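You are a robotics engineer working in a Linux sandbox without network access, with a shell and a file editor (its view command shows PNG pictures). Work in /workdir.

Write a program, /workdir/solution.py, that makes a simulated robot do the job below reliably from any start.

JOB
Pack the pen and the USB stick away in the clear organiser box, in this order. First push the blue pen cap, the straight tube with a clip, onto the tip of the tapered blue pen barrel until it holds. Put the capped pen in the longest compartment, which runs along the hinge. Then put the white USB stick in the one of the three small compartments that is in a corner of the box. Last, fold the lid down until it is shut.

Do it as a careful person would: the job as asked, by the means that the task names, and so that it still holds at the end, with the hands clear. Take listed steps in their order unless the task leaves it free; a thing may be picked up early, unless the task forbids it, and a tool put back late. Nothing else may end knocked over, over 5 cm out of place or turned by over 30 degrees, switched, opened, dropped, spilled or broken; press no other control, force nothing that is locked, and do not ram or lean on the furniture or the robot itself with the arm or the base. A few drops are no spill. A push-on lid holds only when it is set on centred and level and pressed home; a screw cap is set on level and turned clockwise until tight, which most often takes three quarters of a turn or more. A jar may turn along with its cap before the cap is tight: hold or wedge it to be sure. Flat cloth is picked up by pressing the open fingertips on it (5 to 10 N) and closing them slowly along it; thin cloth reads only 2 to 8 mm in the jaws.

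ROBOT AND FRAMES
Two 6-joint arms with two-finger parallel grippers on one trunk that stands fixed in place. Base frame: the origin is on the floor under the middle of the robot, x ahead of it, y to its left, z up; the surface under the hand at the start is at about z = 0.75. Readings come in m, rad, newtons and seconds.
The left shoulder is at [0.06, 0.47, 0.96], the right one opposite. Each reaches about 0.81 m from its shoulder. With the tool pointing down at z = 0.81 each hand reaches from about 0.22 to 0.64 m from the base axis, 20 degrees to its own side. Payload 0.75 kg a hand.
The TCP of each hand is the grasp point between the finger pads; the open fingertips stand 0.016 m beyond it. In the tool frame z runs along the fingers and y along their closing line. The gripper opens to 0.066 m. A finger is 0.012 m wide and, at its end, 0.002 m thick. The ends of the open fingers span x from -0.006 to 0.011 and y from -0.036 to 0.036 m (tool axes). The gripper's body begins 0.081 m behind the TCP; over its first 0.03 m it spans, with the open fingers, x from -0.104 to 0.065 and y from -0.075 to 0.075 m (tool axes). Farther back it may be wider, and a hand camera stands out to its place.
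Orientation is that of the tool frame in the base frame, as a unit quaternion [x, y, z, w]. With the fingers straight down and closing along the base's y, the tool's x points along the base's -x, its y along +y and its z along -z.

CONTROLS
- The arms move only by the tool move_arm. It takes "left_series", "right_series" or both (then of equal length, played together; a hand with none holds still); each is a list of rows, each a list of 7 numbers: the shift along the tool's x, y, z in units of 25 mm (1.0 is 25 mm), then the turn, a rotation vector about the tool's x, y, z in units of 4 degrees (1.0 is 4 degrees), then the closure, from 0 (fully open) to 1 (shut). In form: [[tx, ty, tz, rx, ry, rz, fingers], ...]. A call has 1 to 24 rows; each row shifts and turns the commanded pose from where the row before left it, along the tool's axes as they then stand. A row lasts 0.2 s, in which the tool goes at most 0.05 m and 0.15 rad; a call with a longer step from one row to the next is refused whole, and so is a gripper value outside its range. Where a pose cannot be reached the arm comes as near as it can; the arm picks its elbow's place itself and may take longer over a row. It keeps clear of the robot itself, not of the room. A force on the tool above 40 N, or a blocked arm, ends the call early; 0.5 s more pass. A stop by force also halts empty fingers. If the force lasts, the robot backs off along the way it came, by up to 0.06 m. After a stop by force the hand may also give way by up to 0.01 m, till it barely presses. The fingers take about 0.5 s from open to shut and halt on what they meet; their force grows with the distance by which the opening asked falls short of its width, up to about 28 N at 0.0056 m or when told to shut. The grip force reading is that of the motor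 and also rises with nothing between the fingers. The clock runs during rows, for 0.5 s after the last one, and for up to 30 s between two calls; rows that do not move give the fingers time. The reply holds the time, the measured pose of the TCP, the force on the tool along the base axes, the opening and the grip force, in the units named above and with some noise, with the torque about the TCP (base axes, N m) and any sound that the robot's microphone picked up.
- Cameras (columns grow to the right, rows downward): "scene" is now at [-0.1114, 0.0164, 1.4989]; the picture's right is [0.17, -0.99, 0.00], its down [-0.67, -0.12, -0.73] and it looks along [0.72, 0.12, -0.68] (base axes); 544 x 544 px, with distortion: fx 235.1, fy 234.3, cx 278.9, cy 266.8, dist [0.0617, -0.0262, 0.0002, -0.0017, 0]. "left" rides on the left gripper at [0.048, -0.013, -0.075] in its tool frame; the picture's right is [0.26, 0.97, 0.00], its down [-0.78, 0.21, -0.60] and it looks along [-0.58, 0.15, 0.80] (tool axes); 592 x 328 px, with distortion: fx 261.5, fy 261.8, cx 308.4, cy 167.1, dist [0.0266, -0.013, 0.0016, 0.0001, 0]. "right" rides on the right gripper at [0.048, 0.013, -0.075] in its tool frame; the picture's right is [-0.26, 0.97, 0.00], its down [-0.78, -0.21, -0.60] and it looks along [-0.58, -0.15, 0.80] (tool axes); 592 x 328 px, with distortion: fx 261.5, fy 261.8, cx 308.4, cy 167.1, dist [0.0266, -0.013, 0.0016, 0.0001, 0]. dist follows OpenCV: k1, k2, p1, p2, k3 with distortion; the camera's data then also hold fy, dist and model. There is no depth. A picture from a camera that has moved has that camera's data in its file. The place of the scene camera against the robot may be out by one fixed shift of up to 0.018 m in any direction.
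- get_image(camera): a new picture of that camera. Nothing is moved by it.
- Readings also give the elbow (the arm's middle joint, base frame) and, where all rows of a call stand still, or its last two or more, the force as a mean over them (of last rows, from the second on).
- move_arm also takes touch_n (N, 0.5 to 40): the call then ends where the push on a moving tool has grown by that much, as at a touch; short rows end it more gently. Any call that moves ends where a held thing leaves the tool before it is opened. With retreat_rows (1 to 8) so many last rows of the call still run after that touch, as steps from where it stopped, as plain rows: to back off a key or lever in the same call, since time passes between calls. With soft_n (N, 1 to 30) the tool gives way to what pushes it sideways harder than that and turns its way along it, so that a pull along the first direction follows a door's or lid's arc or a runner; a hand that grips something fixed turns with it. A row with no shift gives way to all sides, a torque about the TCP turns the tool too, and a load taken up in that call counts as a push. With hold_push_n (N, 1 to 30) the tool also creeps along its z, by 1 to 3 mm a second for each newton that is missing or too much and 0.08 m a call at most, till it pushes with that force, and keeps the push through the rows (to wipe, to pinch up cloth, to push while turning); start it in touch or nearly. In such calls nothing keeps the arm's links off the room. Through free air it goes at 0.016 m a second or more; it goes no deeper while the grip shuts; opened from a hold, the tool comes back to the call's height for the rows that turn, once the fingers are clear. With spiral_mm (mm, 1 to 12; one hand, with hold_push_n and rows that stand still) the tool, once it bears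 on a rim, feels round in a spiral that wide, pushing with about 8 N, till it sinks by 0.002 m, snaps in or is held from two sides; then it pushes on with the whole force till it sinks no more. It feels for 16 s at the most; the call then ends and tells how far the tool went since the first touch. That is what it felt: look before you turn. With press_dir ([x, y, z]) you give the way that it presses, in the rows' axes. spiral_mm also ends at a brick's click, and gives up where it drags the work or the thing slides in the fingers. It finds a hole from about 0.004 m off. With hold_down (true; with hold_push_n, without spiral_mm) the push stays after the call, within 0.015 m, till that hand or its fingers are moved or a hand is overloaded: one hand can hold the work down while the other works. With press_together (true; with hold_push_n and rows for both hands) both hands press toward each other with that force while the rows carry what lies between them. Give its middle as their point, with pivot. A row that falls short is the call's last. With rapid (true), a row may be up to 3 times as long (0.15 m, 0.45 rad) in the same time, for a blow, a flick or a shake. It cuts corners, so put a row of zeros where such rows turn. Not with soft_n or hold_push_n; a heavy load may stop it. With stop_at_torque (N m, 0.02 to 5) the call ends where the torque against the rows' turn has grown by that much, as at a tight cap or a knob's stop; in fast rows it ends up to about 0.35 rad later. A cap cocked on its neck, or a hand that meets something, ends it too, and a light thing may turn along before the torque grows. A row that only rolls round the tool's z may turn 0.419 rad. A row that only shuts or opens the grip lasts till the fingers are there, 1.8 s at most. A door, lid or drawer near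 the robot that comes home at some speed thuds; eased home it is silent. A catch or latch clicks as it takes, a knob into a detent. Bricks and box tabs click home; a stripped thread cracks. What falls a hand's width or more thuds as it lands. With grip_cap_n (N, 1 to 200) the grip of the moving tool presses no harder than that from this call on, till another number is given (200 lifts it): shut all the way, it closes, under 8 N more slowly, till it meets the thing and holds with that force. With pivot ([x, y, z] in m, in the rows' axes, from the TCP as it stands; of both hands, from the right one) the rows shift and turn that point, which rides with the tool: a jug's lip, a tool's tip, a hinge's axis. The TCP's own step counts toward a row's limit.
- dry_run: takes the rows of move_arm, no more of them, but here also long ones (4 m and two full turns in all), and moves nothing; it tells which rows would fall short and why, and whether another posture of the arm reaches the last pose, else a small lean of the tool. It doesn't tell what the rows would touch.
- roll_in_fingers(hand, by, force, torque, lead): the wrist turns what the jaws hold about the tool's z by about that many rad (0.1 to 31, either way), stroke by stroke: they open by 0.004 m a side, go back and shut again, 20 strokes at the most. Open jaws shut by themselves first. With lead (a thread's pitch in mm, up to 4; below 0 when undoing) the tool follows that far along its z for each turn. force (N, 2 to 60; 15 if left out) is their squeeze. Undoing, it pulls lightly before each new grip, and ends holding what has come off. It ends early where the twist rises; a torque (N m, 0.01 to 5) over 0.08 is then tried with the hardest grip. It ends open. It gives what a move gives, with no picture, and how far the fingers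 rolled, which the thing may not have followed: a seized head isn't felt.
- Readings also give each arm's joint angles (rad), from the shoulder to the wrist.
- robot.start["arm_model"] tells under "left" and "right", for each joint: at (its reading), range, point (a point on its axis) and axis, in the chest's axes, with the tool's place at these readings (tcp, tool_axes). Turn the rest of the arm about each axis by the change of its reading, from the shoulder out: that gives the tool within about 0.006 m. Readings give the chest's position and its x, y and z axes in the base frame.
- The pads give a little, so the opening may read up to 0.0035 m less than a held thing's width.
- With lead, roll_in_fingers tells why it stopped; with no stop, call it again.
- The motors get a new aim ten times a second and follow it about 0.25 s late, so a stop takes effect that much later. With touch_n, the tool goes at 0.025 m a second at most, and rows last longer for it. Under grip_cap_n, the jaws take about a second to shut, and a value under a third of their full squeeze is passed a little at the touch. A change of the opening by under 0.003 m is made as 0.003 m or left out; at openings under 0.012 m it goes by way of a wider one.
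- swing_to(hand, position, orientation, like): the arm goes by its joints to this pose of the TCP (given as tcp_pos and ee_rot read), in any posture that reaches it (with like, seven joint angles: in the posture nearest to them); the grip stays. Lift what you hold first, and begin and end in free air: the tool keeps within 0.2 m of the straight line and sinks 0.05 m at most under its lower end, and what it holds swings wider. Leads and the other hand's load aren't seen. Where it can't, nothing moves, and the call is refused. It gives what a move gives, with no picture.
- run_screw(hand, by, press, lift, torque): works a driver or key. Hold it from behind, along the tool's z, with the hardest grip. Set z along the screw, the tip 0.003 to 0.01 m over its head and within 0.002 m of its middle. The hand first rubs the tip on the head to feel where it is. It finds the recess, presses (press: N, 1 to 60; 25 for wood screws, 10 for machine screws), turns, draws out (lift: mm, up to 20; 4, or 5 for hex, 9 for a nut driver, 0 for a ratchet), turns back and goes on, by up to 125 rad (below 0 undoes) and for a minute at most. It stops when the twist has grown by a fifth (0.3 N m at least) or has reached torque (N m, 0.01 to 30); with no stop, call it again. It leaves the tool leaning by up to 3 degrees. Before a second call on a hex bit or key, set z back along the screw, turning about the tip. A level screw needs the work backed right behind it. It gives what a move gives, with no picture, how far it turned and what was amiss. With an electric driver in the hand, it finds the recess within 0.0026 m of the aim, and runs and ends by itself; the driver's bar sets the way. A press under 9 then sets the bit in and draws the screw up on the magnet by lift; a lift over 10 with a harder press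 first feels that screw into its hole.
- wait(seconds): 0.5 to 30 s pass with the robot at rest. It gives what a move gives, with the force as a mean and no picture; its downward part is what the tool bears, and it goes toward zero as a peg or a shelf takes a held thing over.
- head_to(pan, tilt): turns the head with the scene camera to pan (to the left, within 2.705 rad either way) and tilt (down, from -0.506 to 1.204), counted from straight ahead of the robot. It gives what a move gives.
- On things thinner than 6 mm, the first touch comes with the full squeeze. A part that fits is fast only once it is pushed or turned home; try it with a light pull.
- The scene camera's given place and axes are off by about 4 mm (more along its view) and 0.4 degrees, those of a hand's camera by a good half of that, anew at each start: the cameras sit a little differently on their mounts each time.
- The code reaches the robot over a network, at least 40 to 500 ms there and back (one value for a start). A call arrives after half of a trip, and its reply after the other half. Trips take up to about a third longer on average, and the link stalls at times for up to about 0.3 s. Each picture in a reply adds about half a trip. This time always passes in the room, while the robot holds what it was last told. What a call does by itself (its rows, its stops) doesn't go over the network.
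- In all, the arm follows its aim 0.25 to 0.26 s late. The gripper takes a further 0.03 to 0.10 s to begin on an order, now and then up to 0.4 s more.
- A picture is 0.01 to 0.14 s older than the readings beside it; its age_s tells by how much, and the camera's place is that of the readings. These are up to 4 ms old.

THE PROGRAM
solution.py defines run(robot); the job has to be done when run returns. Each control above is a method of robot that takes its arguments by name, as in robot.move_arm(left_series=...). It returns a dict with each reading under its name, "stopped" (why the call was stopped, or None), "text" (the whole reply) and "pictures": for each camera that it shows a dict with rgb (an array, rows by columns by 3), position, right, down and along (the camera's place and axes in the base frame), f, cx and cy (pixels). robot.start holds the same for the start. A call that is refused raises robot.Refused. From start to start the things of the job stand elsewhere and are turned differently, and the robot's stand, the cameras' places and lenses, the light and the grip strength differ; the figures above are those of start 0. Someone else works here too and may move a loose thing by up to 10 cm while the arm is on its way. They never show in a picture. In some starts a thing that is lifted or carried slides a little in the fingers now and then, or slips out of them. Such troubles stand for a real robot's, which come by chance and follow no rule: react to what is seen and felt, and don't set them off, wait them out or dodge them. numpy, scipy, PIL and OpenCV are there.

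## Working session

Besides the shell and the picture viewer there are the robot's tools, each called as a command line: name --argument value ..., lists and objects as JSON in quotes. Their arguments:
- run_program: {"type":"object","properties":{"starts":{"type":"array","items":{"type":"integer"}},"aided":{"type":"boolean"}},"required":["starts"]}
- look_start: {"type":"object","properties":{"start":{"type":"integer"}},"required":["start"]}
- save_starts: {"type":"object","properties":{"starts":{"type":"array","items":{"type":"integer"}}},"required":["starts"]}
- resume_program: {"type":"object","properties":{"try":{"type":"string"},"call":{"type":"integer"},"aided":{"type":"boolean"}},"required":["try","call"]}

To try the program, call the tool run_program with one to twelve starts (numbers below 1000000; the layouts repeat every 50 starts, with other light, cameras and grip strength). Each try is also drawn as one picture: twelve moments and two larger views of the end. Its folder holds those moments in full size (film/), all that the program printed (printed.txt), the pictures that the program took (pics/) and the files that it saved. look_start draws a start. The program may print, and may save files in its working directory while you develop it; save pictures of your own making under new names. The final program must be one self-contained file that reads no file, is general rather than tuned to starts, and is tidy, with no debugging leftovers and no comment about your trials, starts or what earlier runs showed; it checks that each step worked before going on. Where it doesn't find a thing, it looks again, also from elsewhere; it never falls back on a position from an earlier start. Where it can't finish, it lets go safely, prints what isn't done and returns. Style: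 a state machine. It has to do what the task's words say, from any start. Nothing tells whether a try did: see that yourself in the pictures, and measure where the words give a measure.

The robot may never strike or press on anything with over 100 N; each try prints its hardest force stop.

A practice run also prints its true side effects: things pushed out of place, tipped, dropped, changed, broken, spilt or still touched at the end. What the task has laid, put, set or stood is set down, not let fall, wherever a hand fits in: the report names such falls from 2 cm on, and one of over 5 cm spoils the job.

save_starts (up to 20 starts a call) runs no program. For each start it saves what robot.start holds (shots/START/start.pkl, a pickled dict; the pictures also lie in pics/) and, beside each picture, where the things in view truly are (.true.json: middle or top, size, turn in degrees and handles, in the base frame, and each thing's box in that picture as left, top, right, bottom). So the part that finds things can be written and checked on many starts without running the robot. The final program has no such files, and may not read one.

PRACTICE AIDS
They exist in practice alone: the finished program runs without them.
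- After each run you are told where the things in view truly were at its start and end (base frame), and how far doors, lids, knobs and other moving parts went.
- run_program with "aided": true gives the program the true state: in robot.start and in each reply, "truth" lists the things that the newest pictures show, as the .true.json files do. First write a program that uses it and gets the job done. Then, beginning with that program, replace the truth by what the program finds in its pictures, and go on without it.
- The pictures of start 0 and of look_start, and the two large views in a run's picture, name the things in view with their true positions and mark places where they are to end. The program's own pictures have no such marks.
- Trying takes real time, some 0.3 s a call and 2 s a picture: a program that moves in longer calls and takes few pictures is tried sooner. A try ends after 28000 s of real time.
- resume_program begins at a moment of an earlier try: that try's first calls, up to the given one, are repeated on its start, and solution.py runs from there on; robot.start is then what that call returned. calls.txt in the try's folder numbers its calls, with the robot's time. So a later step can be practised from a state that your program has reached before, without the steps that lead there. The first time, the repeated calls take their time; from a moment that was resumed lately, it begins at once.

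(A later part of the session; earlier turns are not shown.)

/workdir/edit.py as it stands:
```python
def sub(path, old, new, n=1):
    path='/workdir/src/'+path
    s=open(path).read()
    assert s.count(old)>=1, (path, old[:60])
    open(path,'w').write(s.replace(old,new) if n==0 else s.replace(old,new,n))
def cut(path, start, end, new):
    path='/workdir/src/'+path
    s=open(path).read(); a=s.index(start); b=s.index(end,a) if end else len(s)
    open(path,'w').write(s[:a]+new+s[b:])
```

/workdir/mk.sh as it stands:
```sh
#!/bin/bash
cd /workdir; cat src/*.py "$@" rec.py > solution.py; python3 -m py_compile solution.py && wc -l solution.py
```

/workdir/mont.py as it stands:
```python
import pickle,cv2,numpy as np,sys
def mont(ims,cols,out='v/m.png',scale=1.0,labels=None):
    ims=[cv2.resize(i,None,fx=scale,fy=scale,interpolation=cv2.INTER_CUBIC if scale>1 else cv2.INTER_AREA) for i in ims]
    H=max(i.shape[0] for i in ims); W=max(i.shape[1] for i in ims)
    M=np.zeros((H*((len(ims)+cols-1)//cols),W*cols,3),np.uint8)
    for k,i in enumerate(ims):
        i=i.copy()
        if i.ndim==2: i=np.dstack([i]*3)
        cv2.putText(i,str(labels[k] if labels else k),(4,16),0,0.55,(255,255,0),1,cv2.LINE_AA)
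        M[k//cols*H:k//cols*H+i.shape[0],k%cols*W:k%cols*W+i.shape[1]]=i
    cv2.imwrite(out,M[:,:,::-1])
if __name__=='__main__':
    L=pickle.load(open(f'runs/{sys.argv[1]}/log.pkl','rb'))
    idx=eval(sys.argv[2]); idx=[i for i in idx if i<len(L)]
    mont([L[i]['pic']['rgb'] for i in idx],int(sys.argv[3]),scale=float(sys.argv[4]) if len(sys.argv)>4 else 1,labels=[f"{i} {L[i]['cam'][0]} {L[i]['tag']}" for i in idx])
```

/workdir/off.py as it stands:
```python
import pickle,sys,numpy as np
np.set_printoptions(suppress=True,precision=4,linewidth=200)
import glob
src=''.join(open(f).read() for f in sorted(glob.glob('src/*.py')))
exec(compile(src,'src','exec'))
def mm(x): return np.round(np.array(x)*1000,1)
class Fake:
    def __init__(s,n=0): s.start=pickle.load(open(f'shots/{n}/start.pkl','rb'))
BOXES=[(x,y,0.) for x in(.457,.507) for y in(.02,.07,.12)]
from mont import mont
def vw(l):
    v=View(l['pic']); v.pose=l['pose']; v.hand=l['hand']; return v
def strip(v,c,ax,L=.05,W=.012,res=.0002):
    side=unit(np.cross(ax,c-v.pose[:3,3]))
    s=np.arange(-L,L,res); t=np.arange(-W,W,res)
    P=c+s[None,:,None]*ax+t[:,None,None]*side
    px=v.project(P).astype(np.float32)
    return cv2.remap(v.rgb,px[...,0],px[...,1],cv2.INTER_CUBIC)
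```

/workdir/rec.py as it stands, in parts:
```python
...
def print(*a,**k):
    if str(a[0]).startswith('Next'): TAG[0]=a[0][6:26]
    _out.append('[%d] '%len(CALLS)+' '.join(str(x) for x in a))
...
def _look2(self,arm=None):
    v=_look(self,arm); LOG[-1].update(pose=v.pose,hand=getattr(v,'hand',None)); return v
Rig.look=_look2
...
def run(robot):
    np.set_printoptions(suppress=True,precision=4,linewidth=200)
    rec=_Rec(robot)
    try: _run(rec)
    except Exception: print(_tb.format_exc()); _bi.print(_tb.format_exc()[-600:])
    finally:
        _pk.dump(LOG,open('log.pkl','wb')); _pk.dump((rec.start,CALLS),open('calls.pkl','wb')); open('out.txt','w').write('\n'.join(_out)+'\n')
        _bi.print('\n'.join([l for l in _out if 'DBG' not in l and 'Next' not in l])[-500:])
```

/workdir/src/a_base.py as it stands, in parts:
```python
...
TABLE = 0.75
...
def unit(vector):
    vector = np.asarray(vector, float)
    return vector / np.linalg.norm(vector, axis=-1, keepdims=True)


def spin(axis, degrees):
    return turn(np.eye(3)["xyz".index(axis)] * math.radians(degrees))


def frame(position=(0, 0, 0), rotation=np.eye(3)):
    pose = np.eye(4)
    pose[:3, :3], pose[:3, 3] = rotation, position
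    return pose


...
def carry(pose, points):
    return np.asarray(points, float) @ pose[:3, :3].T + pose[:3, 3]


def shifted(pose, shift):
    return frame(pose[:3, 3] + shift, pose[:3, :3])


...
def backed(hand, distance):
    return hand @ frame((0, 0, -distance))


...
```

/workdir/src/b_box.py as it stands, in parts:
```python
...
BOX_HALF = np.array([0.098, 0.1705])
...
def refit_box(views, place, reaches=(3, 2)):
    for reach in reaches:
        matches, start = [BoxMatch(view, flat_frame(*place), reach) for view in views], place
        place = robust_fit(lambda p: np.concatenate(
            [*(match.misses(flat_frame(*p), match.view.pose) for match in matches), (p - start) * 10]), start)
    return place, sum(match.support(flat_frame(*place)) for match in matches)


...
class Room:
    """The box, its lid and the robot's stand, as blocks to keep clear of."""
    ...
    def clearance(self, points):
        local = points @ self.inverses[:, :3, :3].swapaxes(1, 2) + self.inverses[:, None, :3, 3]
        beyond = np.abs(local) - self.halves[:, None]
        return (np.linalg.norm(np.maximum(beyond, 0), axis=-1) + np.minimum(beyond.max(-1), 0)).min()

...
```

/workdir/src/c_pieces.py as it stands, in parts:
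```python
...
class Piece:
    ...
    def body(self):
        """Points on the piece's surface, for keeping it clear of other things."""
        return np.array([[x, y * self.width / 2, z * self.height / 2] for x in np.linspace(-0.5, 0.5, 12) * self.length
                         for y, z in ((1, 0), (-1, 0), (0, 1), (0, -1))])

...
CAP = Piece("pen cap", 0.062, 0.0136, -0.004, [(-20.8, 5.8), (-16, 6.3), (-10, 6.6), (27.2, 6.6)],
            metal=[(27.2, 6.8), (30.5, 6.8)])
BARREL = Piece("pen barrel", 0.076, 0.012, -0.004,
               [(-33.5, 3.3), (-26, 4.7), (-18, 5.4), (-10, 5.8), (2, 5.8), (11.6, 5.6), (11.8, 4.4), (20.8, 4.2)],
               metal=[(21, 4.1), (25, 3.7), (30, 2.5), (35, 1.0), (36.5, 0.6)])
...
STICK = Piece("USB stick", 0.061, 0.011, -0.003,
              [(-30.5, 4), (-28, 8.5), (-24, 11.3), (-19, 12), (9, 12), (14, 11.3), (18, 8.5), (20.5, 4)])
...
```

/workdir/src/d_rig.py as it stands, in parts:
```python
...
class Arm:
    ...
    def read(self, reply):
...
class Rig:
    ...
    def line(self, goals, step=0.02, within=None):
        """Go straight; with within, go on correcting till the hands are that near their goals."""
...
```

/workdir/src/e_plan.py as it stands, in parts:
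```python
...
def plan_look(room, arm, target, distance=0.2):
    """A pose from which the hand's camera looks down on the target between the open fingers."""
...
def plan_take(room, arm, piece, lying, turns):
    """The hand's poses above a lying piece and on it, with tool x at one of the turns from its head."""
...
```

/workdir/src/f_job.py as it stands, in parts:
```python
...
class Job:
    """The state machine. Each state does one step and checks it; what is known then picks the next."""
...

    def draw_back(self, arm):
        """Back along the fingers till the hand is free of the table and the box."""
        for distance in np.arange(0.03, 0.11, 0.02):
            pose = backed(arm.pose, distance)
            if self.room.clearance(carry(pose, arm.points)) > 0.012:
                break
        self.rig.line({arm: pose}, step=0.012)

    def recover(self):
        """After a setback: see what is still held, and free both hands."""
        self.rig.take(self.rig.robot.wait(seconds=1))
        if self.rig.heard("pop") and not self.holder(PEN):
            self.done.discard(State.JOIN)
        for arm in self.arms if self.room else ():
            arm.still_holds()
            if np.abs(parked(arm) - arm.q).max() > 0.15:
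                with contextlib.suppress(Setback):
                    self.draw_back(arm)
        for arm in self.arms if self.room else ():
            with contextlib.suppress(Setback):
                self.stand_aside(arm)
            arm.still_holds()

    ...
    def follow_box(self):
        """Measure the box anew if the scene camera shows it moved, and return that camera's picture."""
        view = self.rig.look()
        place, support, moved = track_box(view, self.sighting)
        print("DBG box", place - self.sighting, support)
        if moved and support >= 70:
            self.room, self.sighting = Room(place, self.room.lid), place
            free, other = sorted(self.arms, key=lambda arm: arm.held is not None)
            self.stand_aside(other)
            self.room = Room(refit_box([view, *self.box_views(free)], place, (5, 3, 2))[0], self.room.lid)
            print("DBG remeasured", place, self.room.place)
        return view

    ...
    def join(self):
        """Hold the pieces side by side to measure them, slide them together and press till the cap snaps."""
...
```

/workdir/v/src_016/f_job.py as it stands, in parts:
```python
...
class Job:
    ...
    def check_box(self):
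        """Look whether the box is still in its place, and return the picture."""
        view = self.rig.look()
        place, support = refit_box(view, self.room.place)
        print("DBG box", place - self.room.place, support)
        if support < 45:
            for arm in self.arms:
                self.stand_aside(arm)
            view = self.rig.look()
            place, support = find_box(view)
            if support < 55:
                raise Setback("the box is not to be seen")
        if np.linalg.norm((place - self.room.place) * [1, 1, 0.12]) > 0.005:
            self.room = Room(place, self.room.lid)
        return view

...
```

```bash
cd /workdir; cat > e.py <<'EOF'
from edit import *
cut('f_job.py','    def draw_back(self, arm):','    def recover(self):','''    def draw_back(self, arm):
        """Back along the fingers till the hand is free; beside the box it veers off, as the rim juts out."""
        local = carry(np.linalg.inv(self.room.box), arm.pose[:3, 3])[:2]
        outside = local - np.clip(local, -BOX_HALF, BOX_HALF)
        veers = outside.any() and self.room.clearance(carry(arm.pose, arm.points)) < 0.01
        away = self.room.box[:3, :2] @ unit(outside) if veers else np.zeros(3)
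        for distance in np.arange(0.03, 0.11, 0.02):
            pose = shifted(backed(arm.pose, distance), 0.4 * distance * away)
            if self.room.clearance(carry(pose, arm.points)) > 0.012:
                break
        self.rig.line({arm: pose}, step=0.012)

''')
sub('f_job.py','''            self.room, self.sighting = Room(place, self.room.lid), place
''','''            self.room = Room(place, self.room.lid)
''')
sub('f_job.py','''            print("DBG remeasured", place, self.room.place)
''','''            view = self.rig.look()
            self.sighting = refit_box([view], self.room.place)[0]
            print("DBG remeasured", place, self.room.place, self.sighting)
''')
EOF
python3 e.py; ./mk.sh; cat > t26.py <<'EOF'
from off import *
from multiprocessing import Pool
job=Job(Fake(0)); L,R=job.arms
def one(a):
    P,b,yaw,x,y=a; P={'c':CAP,'b':BARREL,'s':STICK}[P]
    room=Room(np.array(b),87); lying=frame((x,y,TABLE+P.height/2),spin('z',yaw))
    pts=carry(lying,P.body()); loc=carry(np.linalg.inv(room.box),pts)[:,:2]
    if (np.abs(loc)<BOX_HALF+.002).all(1).any() or pts[:,0].min()<.15: return ' '
    look=any(plan_look(room,arm,lying[:3,3]) is not None for arm in(L,R))
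    own={CAP:[L],BARREL:[R],STICK:[L,R]}[P]
    if any(plan_take(room,arm,P,lying,[0] if P is not STICK else [0,180]) for arm in own): return '.' if look else 'L'
    if any(plan_take(room,arm,P,lying,[0,180]) for arm in(L,R)): return 'o' if look else 'L'
    return 'X'
if __name__=='__main__':
  with Pool(8) as pool:
    blocks=[]
    for P,b,yaw,c in(('c',(.457,.07,0),0,(.259,.15)),('b',(.457,.07,0),180,(.29,0)),('c',(.507,.12,0),0,(.309,.2)),('s',(.457,.02,0),0,(.4,-.2)),('s',(.457,.02,0),90,(.4,-.2)),('s',(.457,.02,0),45,(.48,-.33)),('s',(.457,.02,0),90,(.27,-.1))):
        xs=c[0]+np.arange(.1,-.101,-.0125); ys=c[1]+np.arange(.1,-.101,-.0125)
        r=pool.map(one,[(P,b,yaw,x,y) for x in xs for y in ys]); blocks.append([f'{P}{yaw} {c}'.ljust(19)[:19]]+[''.join(r[i*17:i*17+17])+'| ' for i in range(17)])
    for rows in zip(*blocks): print(''.join(rows))
EOF
nproc; time OMP_NUM_THREADS=1 python3 t26.py
```

```text
1645 solution.py
2
c0 (0.259, 0.15)   b180 (0.29, 0)     c0 (0.309, 0.2)    s0 (0.4, -0.2)     s90 (0.4, -0.2)    s45 (0.48, -0.33)  s90 (0.27, -0.1)   
X                |                  | X                |       XX.........|        ..........| .................|                ..| 
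.                |                  | .                |       XX.........|        ..........| .................|                ..| 
.                |                  | .                |       XX.........|        ..........| .................|                ..| 
.................|                  | .................|       XX.........|        ..........| .................| XXXXXXXXXXXXX....| 
.................|                  | .................|       XX.........|        ..........| .................| .................| 
.................|                  | .................|       XX.........|        ..........| .................| .................| 
.................| .................| .................|       XX.........|        ..........| .................| .................| 
.................| .................| .................|       XX.........|        ..........| .................| .................| 
.................| .................| .................|       XX.........|        ..........| .................| .................| 
.................| .................| .................|       XX.........|        ..........| .................| .................| 
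.................| .................| .................|       X..........|        ..........| .................| .................| 
.................| .................| .................|       X..........|        ..........| .................| .................| 
.................| .................| .................|       ...........|        ..........| .................| .................| 
.................| .................| .................|       ...........| XXXXX............| .................| .................| 
.................| .................| .................| .................| XXX..............| .................| XXXXXXXXXXXXXXXXX| 
                 | .................| .................| .................| .................| .................| XXXXXXXXXXXXXXXXX| 
                 | .................| .................| .................| .................| .................| XXXXXXXXXXXXXXXXX| 
real	4m17.513s
user	8m28.592s
sys	0m0.219s
```

```bash
cd /workdir; cat > t27.py <<'EOF'
import os,re,sys
for run in sorted(os.listdir('runs')):
    if run[:3] not in sys.argv[1:]: continue
    t=open(f'runs/{run}/out.txt').read()
    op=re.findall(r'opening (\S+) (\S+)',t); pr=re.findall(r'press (\d+) \[\s*(\S+)\s+(\S+)\s*\] \[\s*(\S+).*?\] \[\s*(\S+)',t)
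    print(run,[s for o,s in op][:3],[(p[0],round(1000*float(p[1]),1)) for p in pr[:1]+pr[-2:]],pr[-2][3:] if len(pr)>1 else '')
EOF
python3 t27.py 015 016 023 024
```

```text
015_start3 ['32.6', '33.1', '33.3'] [('6', 25.7), ('14', 25.7), ('16', 26.8)] ('-10.4', '7.9')
015_start4 ['33.5', '32.6', '33.1'] [('6', 25.6), ('16', 25.7), ('18', 26.6)] ('-10.4', '11.5')
015_start5 ['33.0', '32.6', '33.5'] [('6', 26.4), ('14', 26.4), ('16', 27.3)] ('-12.4', '12.8')
016_start10 ['32.8', '32.9', '32.8'] [('6', 24.9), ('14', 25.2), ('16', 26.2)] ('-13.8', '8.4')
016_start11 ['32.2', '31.8', '32.2'] [('6', 26.8), ('12', 26.8), ('14', 28.0)] ('-5.4', '6.6')
016_start12 ['32.6', '33.2', '33.4'] [('6', 25.6), ('14', 26.1), ('16', 26.8)] ('-15.1', '16.8')
016_start13 ['26.7', '27.2', '26.9'] [('6', 25.4), ('14', 25.9), ('16', 26.8)] ('-11.6', '14.5')
016_start14 ['25.0', '24.6', '25.0'] [('6', 26.5), ('14', 26.9), ('16', 27.8)] ('-11.4', '6.6')
016_start15 ['33.3', '32.8', '33.6'] [('6', 26.7), ('14', 26.8), ('16', 27.7)] ('-16.7', '10.4')
016_start16 ['32.9', '33.4', '32.8'] [('6', 26.2), ('14', 26.5), ('16', 27.1)] ('-15.4', '12.1')
016_start17 ['27.1', '26.9', '26.5'] [('6', 24.3), ('14', 24.9), ('16', 25.7)] ('-12.', '12.9')
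016_start6 ['24.0', '24.6', '24.1'] [('6', 27.9), ('14', 28.2), ('16', 29.3)] ('-20.3', '7.3')
016_start7 ['32.7', '33.2', '32.9'] [('6', 25.5), ('14', 25.8), ('16', 26.7)] ('-14.1', '14.1')
016_start8 ['29.5', '29.5', '30.2'] [('6', 27.3), ('16', 28.3), ('18', 29.1)] ('-14.', '21.4')
016_start9 ['33.1', '33.2', '32.9'] [('6', 26.7), ('16', 26.8), ('18', 28.2)] ('-19.1', '13.9')
023_start16 ['33.2', '33.3', '32.8'] [('6', 26.1), ('16', 26.5), ('18', 27.6)] ('-17.', '16.4')
023_start18 ['25.6', '25.8', '26.4'] [('6', 25.3), ('16', 25.6), ('18', 26.7)] ('-13.5', '20.')
023_start7 ['33.0', '32.7', '33.7'] [('6', 25.5), ('16', 25.8), ('18', 26.7)] ('-15.3', '12.5')
024_start16 ['33.1', '32.9', '32.7'] [('6', 26.3), ('16', 27.0), ('18', 27.7)] ('-15.4', '9.3')
024_start19 ['32.5', '32.7', '32.9'] [('6', 24.4), ('16', 24.7), ('18', 25.4)] ('-15.2', '18.7')
024_start20 ['29.1', '29.2', '28.7'] [('6', 25.6), ('14', 26.1), ('16', 27.4)] ('-13.6', '12.5')
024_start21 ['33.4', '33.1', '33.3'] [('6', 25.4), ('14', 25.9), ('16', 26.8)] ('-9.7', '11.')
```

```bash
cd /workdir; python3 - <<'EOF'
s=open('rec.py').read()
s=s.replace("LOG[-1].update(pose=v.pose,hand=getattr(v,'hand',None))","LOG[-1].update(pose=v.pose,hand=getattr(v,'hand',None),held={a.held.name:(a.pose,a.grip) for a in self.arms if a.held})")
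s=s.replace("if 'DBG' not in l and 'Next' not in l]","if 'DBG' not in l and 'Next' not in l and 'TEXT' not in l and 'STOPPED' not in l]")
open('rec.py','w').write(s)
EOF
./mk.sh
```

```text
1645 solution.py
```

run_program --starts '[0,1,2,22,23,24,25,26,27,28,29]' --aided true

```text
start 0: the program ran to its end; ended at 239 s after 148 calls; force stops 0; side effects: none; picture: runs/025_start0/film.png
truly, at the start (base frame, m): pen barrel middle [0.29, 0.0, 0.756], turned -90.0 degrees; organiser's long back compartment top [0.504, 0.018, 0.752], turned -90.0 degrees; wide USB stick middle [0.364, -0.149, 0.755], turned -48.0 degrees; organiser's right small compartment top [0.411, -0.056, 0.752], turned -90.0 degrees; organiser lid middle [0.564, 0.07, 0.904], turned to 86.0 degrees (shut 0.0, open 191.0); organiser latch middle [0.543, 0.07, 1.01], turned to 26.0 degrees (shut 0.0, open 80.0); pen cap middle [0.259, 0.15, 0.758], turned -90.0 degrees; organiser box middle [0.457, 0.07, 0.777], turned -90.0 degrees
truly, at the end (base frame, m): pen barrel middle [0.537, -0.042, 0.759], turned 176.0 degrees; organiser's long back compartment top [0.505, 0.017, 0.752], turned -90.0 degrees; wide USB stick middle [0.413, -0.058, 0.757], turned -76.0 degrees; organiser's right small compartment top [0.411, -0.057, 0.752], turned -90.0 degrees; organiser lid middle [0.461, 0.069, 0.813], turned to -0.0 degrees (shut 0.0, open 191.0); organiser latch middle [0.354, 0.069, 0.8], turned to 26.0 degrees (shut 0.0, open 80.0); organiser box middle [0.458, 0.069, 0.777], turned -90.0 degrees
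truly, parts that move: organiser lid turns from 0 (shut) to 191 (open) degrees: 86 at the start, -0 to 86.1 on the way, -0 at the end; organiser latch turns from 0 (shut) to 80 (open) degrees: 26 at the start, 26 to 26 on the way, 26 at the end
[148] Done: the capped pen and the USB stick are in their compartments and the lid is shut.

start 1: the program ran to its end; ended at 275 s after 142 calls; force stops 0; side effects: none; picture: runs/025_start1/film.png
truly, at the start (base frame, m): pen barrel middle [0.29, 0.0, 0.756], turned -90.0 degrees; organiser's long back compartment top [0.504, 0.018, 0.752], turned -90.0 degrees; wide USB stick middle [0.37, -0.248, 0.755], turned -55.0 degrees; organiser's right small compartment top [0.411, -0.056, 0.752], turned -90.0 degrees; organiser lid middle [0.564, 0.07, 0.904], turned to 86.0 degrees (shut 0.0, open 191.0); organiser latch middle [0.543, 0.07, 1.01], turned to 26.0 degrees (shut 0.0, open 80.0); pen cap middle [0.259, 0.15, 0.758], turned -90.0 degrees; organiser box middle [0.457, 0.07, 0.777], turned -90.0 degrees
truly, at the end (base frame, m): pen barrel middle [0.533, -0.04, 0.759], turned -180.0 degrees; wide USB stick middle [0.417, -0.062, 0.757], turned -86.0 degrees; organiser's right small compartment top [0.411, -0.057, 0.752], turned -90.0 degrees; organiser lid middle [0.46, 0.069, 0.813], turned to -0.0 degrees (shut 0.0, open 191.0); organiser latch middle [0.353, 0.069, 0.8], turned to 26.0 degrees (shut 0.0, open 80.0); organiser box middle [0.458, 0.069, 0.777], turned -90.0 degrees
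truly, parts that move: organiser lid turns from 0 (shut) to 191 (open) degrees: 86 at the start, -0 to 86 on the way, -0 at the end; organiser latch turns from 0 (shut) to 80 (open) degrees: 26 at the start, 26 to 26 on the way, 26 at the end
[142] Done: the capped pen and the USB stick are in their compartments and the lid is shut.

start 2: the program ran to its end; ended at 244 s after 142 calls; force stops 0; side effects: none; picture: runs/025_start2/film.png
truly, at the start (base frame, m): pen barrel middle [0.29, 0.0, 0.756], turned -90.0 degrees; organiser's long back compartment top [0.504, 0.018, 0.752], turned -90.0 degrees; wide USB stick middle [0.276, -0.175, 0.755], turned -149.0 degrees; organiser's right small compartment top [0.411, -0.056, 0.752], turned -90.0 degrees; organiser lid middle [0.564, 0.07, 0.904], turned to 86.0 degrees (shut 0.0, open 191.0); organiser latch middle [0.543, 0.07, 1.01], turned to 26.0 degrees (shut 0.0, open 80.0); pen cap middle [0.259, 0.15, 0.758], turned -90.0 degrees; organiser box middle [0.457, 0.07, 0.777], turned -90.0 degrees
truly, at the end (base frame, m): pen barrel middle [0.537, 0.075, 0.759], turned -178.0 degrees; organiser's long back compartment top [0.505, 0.018, 0.752], turned -90.0 degrees; wide USB stick middle [0.415, -0.063, 0.757], turned -87.0 degrees; organiser's right small compartment top [0.411, -0.057, 0.752], turned -90.0 degrees; organiser lid middle [0.46, 0.069, 0.813], turned to -0.0 degrees (shut 0.0, open 191.0); organiser box middle [0.457, 0.069, 0.777], turned -90.0 degrees
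truly, parts that move: organiser lid turns from 0 (shut) to 191 (open) degrees: 86 at the start, -0 to 86 on the way, -0 at the end; organiser latch turns from 0 (shut) to 80 (open) degrees: 26 at the start, 26 to 26 on the way, 26 at the end
[142] Done: the capped pen and the USB stick are in their compartments and the lid is shut.

start 22: the program ran to its end; ended at 239 s after 141 calls; force stops 0; side effects: none; picture: runs/025_start22/film.png
truly, at the start (base frame, m): pen barrel middle [0.29, 0.0, 0.756], turned -90.0 degrees; organiser's long back compartment top [0.504, 0.018, 0.752], turned -90.0 degrees; wide USB stick middle [0.481, -0.213, 0.755], turned 50.0 degrees; organiser's right small compartment top [0.411, -0.056, 0.752], turned -90.0 degrees; organiser lid middle [0.564, 0.07, 0.904], turned to 86.0 degrees (shut 0.0, open 191.0); organiser latch middle [0.543, 0.07, 1.01], turned to 26.0 degrees (shut 0.0, open 80.0); pen cap middle [0.259, 0.15, 0.758], turned -90.0 degrees; organiser box middle [0.457, 0.07, 0.777], turned -90.0 degrees
truly, at the end (base frame, m): pen barrel middle [0.542, 0.077, 0.759], turned -177.0 degrees; organiser's long back compartment top [0.506, 0.017, 0.752], turned -90.0 degrees; wide USB stick middle [0.416, -0.054, 0.757], turned 88.0 degrees; organiser's right small compartment top [0.412, -0.058, 0.752], turned -90.0 degrees; organiser lid middle [0.461, 0.069, 0.813], turned to -0.0 degrees (shut 0.0, open 191.0); organiser box middle [0.459, 0.069, 0.777], turned -90.0 degrees
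truly, parts that move: organiser lid turns from 0 (shut) to 191 (open) degrees: 86 at the start, -0 to 86 on the way, -0 at the end; organiser latch turns from 0 (shut) to 80 (open) degrees: 26 at the start, 26 to 26 on the way, 26 at the end
[141] Done: the capped pen and the USB stick are in their compartments and the lid is shut.

start 23: the program ran to its end; ended at 229 s after 143 calls; force stops 0; side effects: none; picture: runs/025_start23/film.png
truly, at the start (base frame, m): pen barrel middle [0.29, 0.0, 0.756], turned -90.0 degrees; organiser's long back compartment top [0.504, 0.018, 0.752], turned -90.0 degrees; wide USB stick middle [0.336, -0.262, 0.755], turned -36.0 degrees; organiser's right small compartment top [0.411, -0.056, 0.752], turned -90.0 degrees; organiser lid middle [0.564, 0.07, 0.904], turned to 86.0 degrees (shut 0.0, open 191.0); organiser latch middle [0.543, 0.07, 1.01], turned to 26.0 degrees (shut 0.0, open 80.0); pen cap middle [0.259, 0.15, 0.758], turned -90.0 degrees; organiser box middle [0.457, 0.07, 0.777], turned -90.0 degrees
truly, at the end (base frame, m): pen barrel middle [0.546, 0.073, 0.759], turned 179.0 degrees; organiser's long back compartment top [0.506, 0.016, 0.752], turned -90.0 degrees; wide USB stick middle [0.414, -0.064, 0.757], turned -93.0 degrees; organiser's right small compartment top [0.412, -0.059, 0.752], turned -90.0 degrees; organiser lid middle [0.461, 0.068, 0.813], turned to -0.0 degrees (shut 0.0, open 191.0); organiser latch middle [0.355, 0.068, 0.8], turned to 26.0 degrees (shut 0.0, open 80.0); organiser box middle [0.459, 0.068, 0.777], turned -90.0 degrees
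truly, parts that move: organiser lid turns from 0 (shut) to 191 (open) degrees: 86 at the start, -0 to 86 on the way, -0 at the end; organiser latch turns from 0 (shut) to 80 (open) degrees: 26 at the start, 26 to 26 on the way, 26 at the end
[143] Done: the capped pen and the USB stick are in their compartments and the lid is shut.

start 24: the program ran to its end; ended at 255 s after 151 calls; force stops 0; side effects: none; picture: runs/025_start24/film.png
truly, at the start (base frame, m): pen barrel middle [0.29, 0.0, 0.756], turned -90.0 degrees; organiser's long back compartment top [0.504, 0.018, 0.752], turned -90.0 degrees; wide USB stick middle [0.305, -0.112, 0.755], turned -5.0 degrees; organiser's right small compartment top [0.411, -0.056, 0.752], turned -90.0 degrees; organiser lid middle [0.564, 0.07, 0.904], turned to 86.0 degrees (shut 0.0, open 191.0); organiser latch middle [0.543, 0.07, 1.01], turned to 26.0 degrees (shut 0.0, open 80.0); pen cap middle [0.259, 0.15, 0.758], turned -90.0 degrees; organiser box middle [0.457, 0.07, 0.777], turned -90.0 degrees
truly, at the end (base frame, m): pen barrel middle [0.545, 0.078, 0.759], turned -179.0 degrees; organiser's long back compartment top [0.506, 0.016, 0.752], turned -90.0 degrees; wide USB stick middle [0.417, -0.058, 0.757], turned -93.0 degrees; organiser's right small compartment top [0.412, -0.058, 0.752], turned -90.0 degrees; organiser lid middle [0.462, 0.068, 0.813], turned to -0.0 degrees (shut 0.0, open 191.0); organiser latch middle [0.355, 0.068, 0.8], turned to 26.0 degrees (shut 0.0, open 80.0); organiser box middle [0.459, 0.068, 0.777], turned -90.0 degrees
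truly, parts that move: organiser lid turns from 0 (shut) to 191 (open) degrees: 86 at the start, -0 to 86 on the way, -0 at the end; organiser latch turns from 0 (shut) to 80 (open) degrees: 26 at the start, 26 to 26 on the way, 26 at the end
[151] Done: the capped pen and the USB stick are in their compartments and the lid is shut.

start 25: the program ran to its end; ended at 218 s after 140 calls; force stops 0; side effects: none; picture: runs/025_start25/film.png
truly, at the start (base frame, m): pen barrel middle [0.29, 0.0, 0.756], turned -90.0 degrees; organiser's long back compartment top [0.504, 0.018, 0.752], turned -90.0 degrees; wide USB stick middle [0.461, -0.176, 0.755], turned 117.0 degrees; organiser's right small compartment top [0.411, -0.056, 0.752], turned -90.0 degrees; organiser lid middle [0.564, 0.07, 0.904], turned to 86.0 degrees (shut 0.0, open 191.0); organiser latch middle [0.543, 0.07, 1.01], turned to 26.0 degrees (shut 0.0, open 80.0); pen cap middle [0.259, 0.15, 0.758], turned -90.0 degrees; organiser box middle [0.457, 0.07, 0.777], turned -90.0 degrees
truly, at the end (base frame, m): pen barrel middle [0.531, -0.043, 0.759], turned 176.0 degrees; organiser's long back compartment top [0.506, 0.017, 0.752], turned -90.0 degrees; wide USB stick middle [0.417, -0.053, 0.757], turned 90.0 degrees; organiser's right small compartment top [0.412, -0.058, 0.752], turned -90.0 degrees; organiser lid middle [0.461, 0.068, 0.813], turned to -0.0 degrees (shut 0.0, open 191.0); organiser box middle [0.458, 0.068, 0.777], turned -90.0 degrees
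truly, parts that move: organiser lid turns from 0 (shut) to 191 (open) degrees: 86 at the start, -0 to 86 on the way, -0 at the end; organiser latch turns from 0 (shut) to 80 (open) degrees: 26 at the start, 26 to 26 on the way, 26 at the end
[140] Done: the capped pen and the USB stick are in their compartments and the lid is shut.

start 26: the program ran to its end; ended at 268 s after 141 calls; force stops 0; side effects: none; picture: runs/025_start26/film.png
truly, at the start (base frame, m): pen barrel middle [0.29, -0.05, 0.756], turned -90.0 degrees; organiser's long back compartment top [0.504, -0.032, 0.752], turned -90.0 degrees; wide USB stick middle [0.249, -0.316, 0.755], turned 150.0 degrees; organiser's right small compartment top [0.411, -0.106, 0.752], turned -90.0 degrees; organiser lid middle [0.564, 0.02, 0.904], turned to 86.0 degrees (shut 0.0, open 191.0); organiser latch middle [0.543, 0.02, 1.01], turned to 26.0 degrees (shut 0.0, open 80.0); pen cap middle [0.259, 0.1, 0.758], turned -90.0 degrees; organiser box middle [0.457, 0.02, 0.777], turned -90.0 degrees
truly, at the end (base frame, m): pen barrel middle [0.547, -0.015, 0.759], turned 180.0 degrees; organiser's long back compartment top [0.506, -0.034, 0.752], turned -90.0 degrees; wide USB stick middle [0.418, -0.111, 0.757], turned 83.0 degrees; organiser's right small compartment top [0.412, -0.109, 0.752], turned -90.0 degrees; organiser lid middle [0.461, 0.018, 0.813], turned to -0.0 degrees (shut 0.0, open 191.0); organiser box middle [0.459, 0.018, 0.777], turned -90.0 degrees; white lobby remote middle [0.55, 0.5, 0.759], turned -90.0 degrees
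truly, parts that move: organiser lid turns from 0 (shut) to 191 (open) degrees: 86 at the start, -0 to 86 on the way, -0 at the end; organiser latch turns from 0 (shut) to 80 (open) degrees: 26 at the start, 26 to 26 on the way, 26 at the end; power key slides from 0 (shut) to 1 (open) mm: -0 at the start, -0 to -0 on the way, -0 at the end
[141] Done: the capped pen and the USB stick are in their compartments and the lid is shut.

start 27: the program ran to its end; ended at 267 s after 145 calls; force stops 0; side effects: none; picture: runs/025_start27/film.png
truly, at the start (base frame, m): pen barrel middle [0.29, 0.0, 0.756], turned -90.0 degrees; organiser's long back compartment top [0.504, 0.018, 0.752], turned -90.0 degrees; wide USB stick middle [0.391, -0.214, 0.755], turned -60.0 degrees; organiser's right small compartment top [0.411, -0.056, 0.752], turned -90.0 degrees; organiser lid middle [0.564, 0.07, 0.904], turned to 86.0 degrees (shut 0.0, open 191.0); organiser latch middle [0.543, 0.07, 1.01], turned to 26.0 degrees (shut 0.0, open 80.0); pen cap middle [0.259, 0.15, 0.758], turned -90.0 degrees; organiser box middle [0.457, 0.07, 0.777], turned -90.0 degrees
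truly, at the end (base frame, m): pen barrel middle [0.544, 0.074, 0.759], turned -180.0 degrees; organiser's long back compartment top [0.506, 0.016, 0.752], turned -90.0 degrees; wide USB stick middle [0.416, -0.063, 0.757], turned -89.0 degrees; organiser's right small compartment top [0.412, -0.059, 0.752], turned -90.0 degrees; organiser lid middle [0.462, 0.068, 0.813], turned to -0.0 degrees (shut 0.0, open 191.0); organiser box middle [0.459, 0.068, 0.777], turned -90.0 degrees
truly, parts that move: organiser lid turns from 0 (shut) to 191 (open) degrees: 86 at the start, -0 to 86 on the way, -0 at the end; organiser latch turns from 0 (shut) to 80 (open) degrees: 26 at the start, 26 to 26 on the way, 26 at the end
[145] Done: the capped pen and the USB stick are in their compartments and the lid is shut.

start 28: the program ran to its end; ended at 283 s after 148 calls; force stops 0; side effects: none; picture: runs/025_start28/film.png
truly, at the start (base frame, m): pen barrel middle [0.34, 0.0, 0.756], turned -90.0 degrees; organiser's long back compartment top [0.554, 0.018, 0.752], turned -90.0 degrees; wide USB stick middle [0.363, -0.081, 0.755], turned 6.0 degrees; organiser's right small compartment top [0.461, -0.056, 0.752], turned -90.0 degrees; organiser lid middle [0.614, 0.07, 0.904], turned to 86.0 degrees (shut 0.0, open 191.0); organiser latch middle [0.593, 0.07, 1.01], turned to 26.0 degrees (shut 0.0, open 80.0); pen cap middle [0.309, 0.15, 0.758], turned -90.0 degrees; organiser box middle [0.507, 0.07, 0.777], turned -90.0 degrees
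truly, at the end (base frame, m): pen barrel middle [0.572, 0.038, 0.759], turned -2.0 degrees; organiser's long back compartment top [0.556, 0.016, 0.752], turned -90.0 degrees; wide USB stick middle [0.466, -0.061, 0.757], turned 89.0 degrees; organiser's right small compartment top [0.463, -0.058, 0.752], turned -90.0 degrees; organiser lid middle [0.512, 0.068, 0.813], turned to -0.0 degrees (shut 0.0, open 191.0); organiser box middle [0.509, 0.068, 0.777], turned -90.0 degrees
truly, parts that move: organiser lid turns from 0 (shut) to 191 (open) degrees: 86 at the start, -0 to 86 on the way, -0 at the end; organiser latch turns from 0 (shut) to 80 (open) degrees: 26 at the start, 26 to 26 on the way, 26 at the end
[148] Done: the capped pen and the USB stick are in their compartments and the lid is shut.

start 29: the program ran to its end; ended at 282 s after 160 calls; force stops 0; side effects: none; picture: runs/025_start29/film.png
truly, at the start (base frame, m): pen barrel middle [0.29, -0.05, 0.756], turned -90.0 degrees; organiser's long back compartment top [0.504, -0.032, 0.752], turned -90.0 degrees; wide USB stick middle [0.345, -0.289, 0.755], turned 142.0 degrees; organiser's right small compartment top [0.411, -0.106, 0.752], turned -90.0 degrees; organiser lid middle [0.564, 0.02, 0.904], turned to 86.0 degrees (shut 0.0, open 191.0); organiser latch middle [0.543, 0.02, 1.01], turned to 26.0 degrees (shut 0.0, open 80.0); pen cap middle [0.259, 0.1, 0.758], turned -90.0 degrees; organiser box middle [0.457, 0.02, 0.777], turned -90.0 degrees
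truly, at the end (base frame, m): pen barrel middle [0.544, -0.092, 0.759], turned -177.0 degrees; organiser's long back compartment top [0.506, -0.034, 0.752], turned -90.0 degrees; wide USB stick middle [0.417, -0.109, 0.757], turned 91.0 degrees; organiser's right small compartment top [0.412, -0.109, 0.752], turned -90.0 degrees; organiser lid middle [0.461, 0.018, 0.813], turned to -0.0 degrees (shut 0.0, open 191.0); organiser latch middle [0.354, 0.018, 0.8], turned to 26.0 degrees (shut 0.0, open 80.0); organiser box middle [0.459, 0.018, 0.777], turned -90.0 degrees
truly, parts that move: organiser lid turns from 0 (shut) to 191 (open) degrees: 86 at the start, -0 to 86 on the way, -0 at the end; organiser latch turns from 0 (shut) to 80 (open) degrees: 26 at the start, 26 to 26 on the way, 26 at the end; power key slides from 0 (shut) to 1 (open) mm: -0 at the start, -0 to -0 on the way, -0 at the end
[112] Setback: the fingers missed the USB stick.
[160] Done: the capped pen and the USB stick are in their compartments and the lid is shut.
```

```bash
cd /workdir; ls; wc -l src/*.py; grep -n "DBG" src/*.py
```

```text
__pycache__
boxm.pkl
cal.py
e.py
ea.py
edit.py
err0.py
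fit1.pkl
fit1.py
fit2.pkl
fit2.py
fit3.py
fr.pkl
fr.py
fr2.py
fr3.py
fr4.py
fr5.py
geo.py
ik1.py
kin.py
lib0.py
log9.pkl
mk.sh
mont.py
off.py
pics
plot.py
rec.py
replay.py
runs
sh.py
shots
solution.py
src
st1.py
start0
t1.py
t10.py
t11.py
t12.py
t13.py
t14.py
t15.py
t16.py
t17.py
t18.py
t19.py
t2.py
t20.py
t21.py
t22.py
t23.py
t24.py
t25.py
t26.py
t27.py
t3.py
t4.py
t5.py
t6.py
t7.py
t8.py
t9.py
tab.py
tr.py
v
x1.py
x2.py
x3.py
  173 src/a_base.py
  182 src/b_box.py
  209 src/c_pieces.py
  295 src/d_rig.py
  148 src/e_plan.py
  100 src/e_zcap.py
  491 src/f_job.py
 1598 total
src/b_box.py:139:    print("DBG lid", angles[standing.argmax()], round(standing.max(), 2), round(shares[-1], 2))
src/e_zcap.py:24:                print("DBG mouth", x, y, z)
src/e_zcap.py:49:        print("DBG bring", depth, aside, np.round(self.tip_as_read(), 4))
src/e_zcap.py:55:        print("DBG fit", (fit.x[:13] * 1000).round(1), list(fit.supports.values()), np.round(self.tip(fit.second_in_first), 4))
src/e_zcap.py:93:            print("DBG press", force, np.round(self.tip_as_read(), 4), left.force, right.force)
src/f_job.py:161:            print("DBG cal", place, supports)
src/f_job.py:184:        print("DBG box", place - self.sighting, support)
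src/f_job.py:192:            print("DBG remeasured", place, self.room.place, self.sighting)
src/f_job.py:197:        print("DBG above", place - self.sighting, support)
src/f_job.py:210:        print("DBG hints", [(p.centre[:2].round(3), round(p.misfit(piece), 1)) for p in hints])
src/f_job.py:226:                print("DBG patch", patch.centre, round(patch.length, 4), round(patch.girth, 4), round(patch.misfit(piece), 2))
src/f_job.py:256:        print("DBG lying", lying[:3, 3], bearing(lying[:3, 0]))
src/f_job.py:297:        print("DBG again", np.round(shifts, 4), [round(p.misfit(piece), 2) for p in patches])
src/f_job.py:304:        print("DBG on", (gap(on, arm.pose) * 1000).round(1))
src/f_job.py:307:        print("DBG opening", arm.opening, arm.squeeze)
src/f_job.py:315:        rig.look(arm)  # DBG
src/f_job.py:322:        print("DBG touch", (gap(on, arm.pose) * 1000).round(1), arm.force)
src/f_job.py:337:        print("DBG down", (gap(poses[-1], arm.pose) * 1000).round(1), round(1000 * self.room.clearance(carry(arm.pose, hand_points(arm.opening + LET_GO))), 1))
src/f_job.py:371:        print("DBG stow", arm.name, plan[0], self.room.clearance(carry(plan[1][-1], hand_points(piece.width + LET_GO, piece, arm.grip))))
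src/f_job.py:409:        print("DBG plans", [plan and plan[0] for plan in plans.values()])
src/f_job.py:467:        print("DBG fold", (gap(poses[-2], arm.pose) * 1000).round(1), arm.force)
src/f_job.py:481:        print("DBG on lid", (gap(on, arm.pose) * 1000).round(1), arm.force)
```

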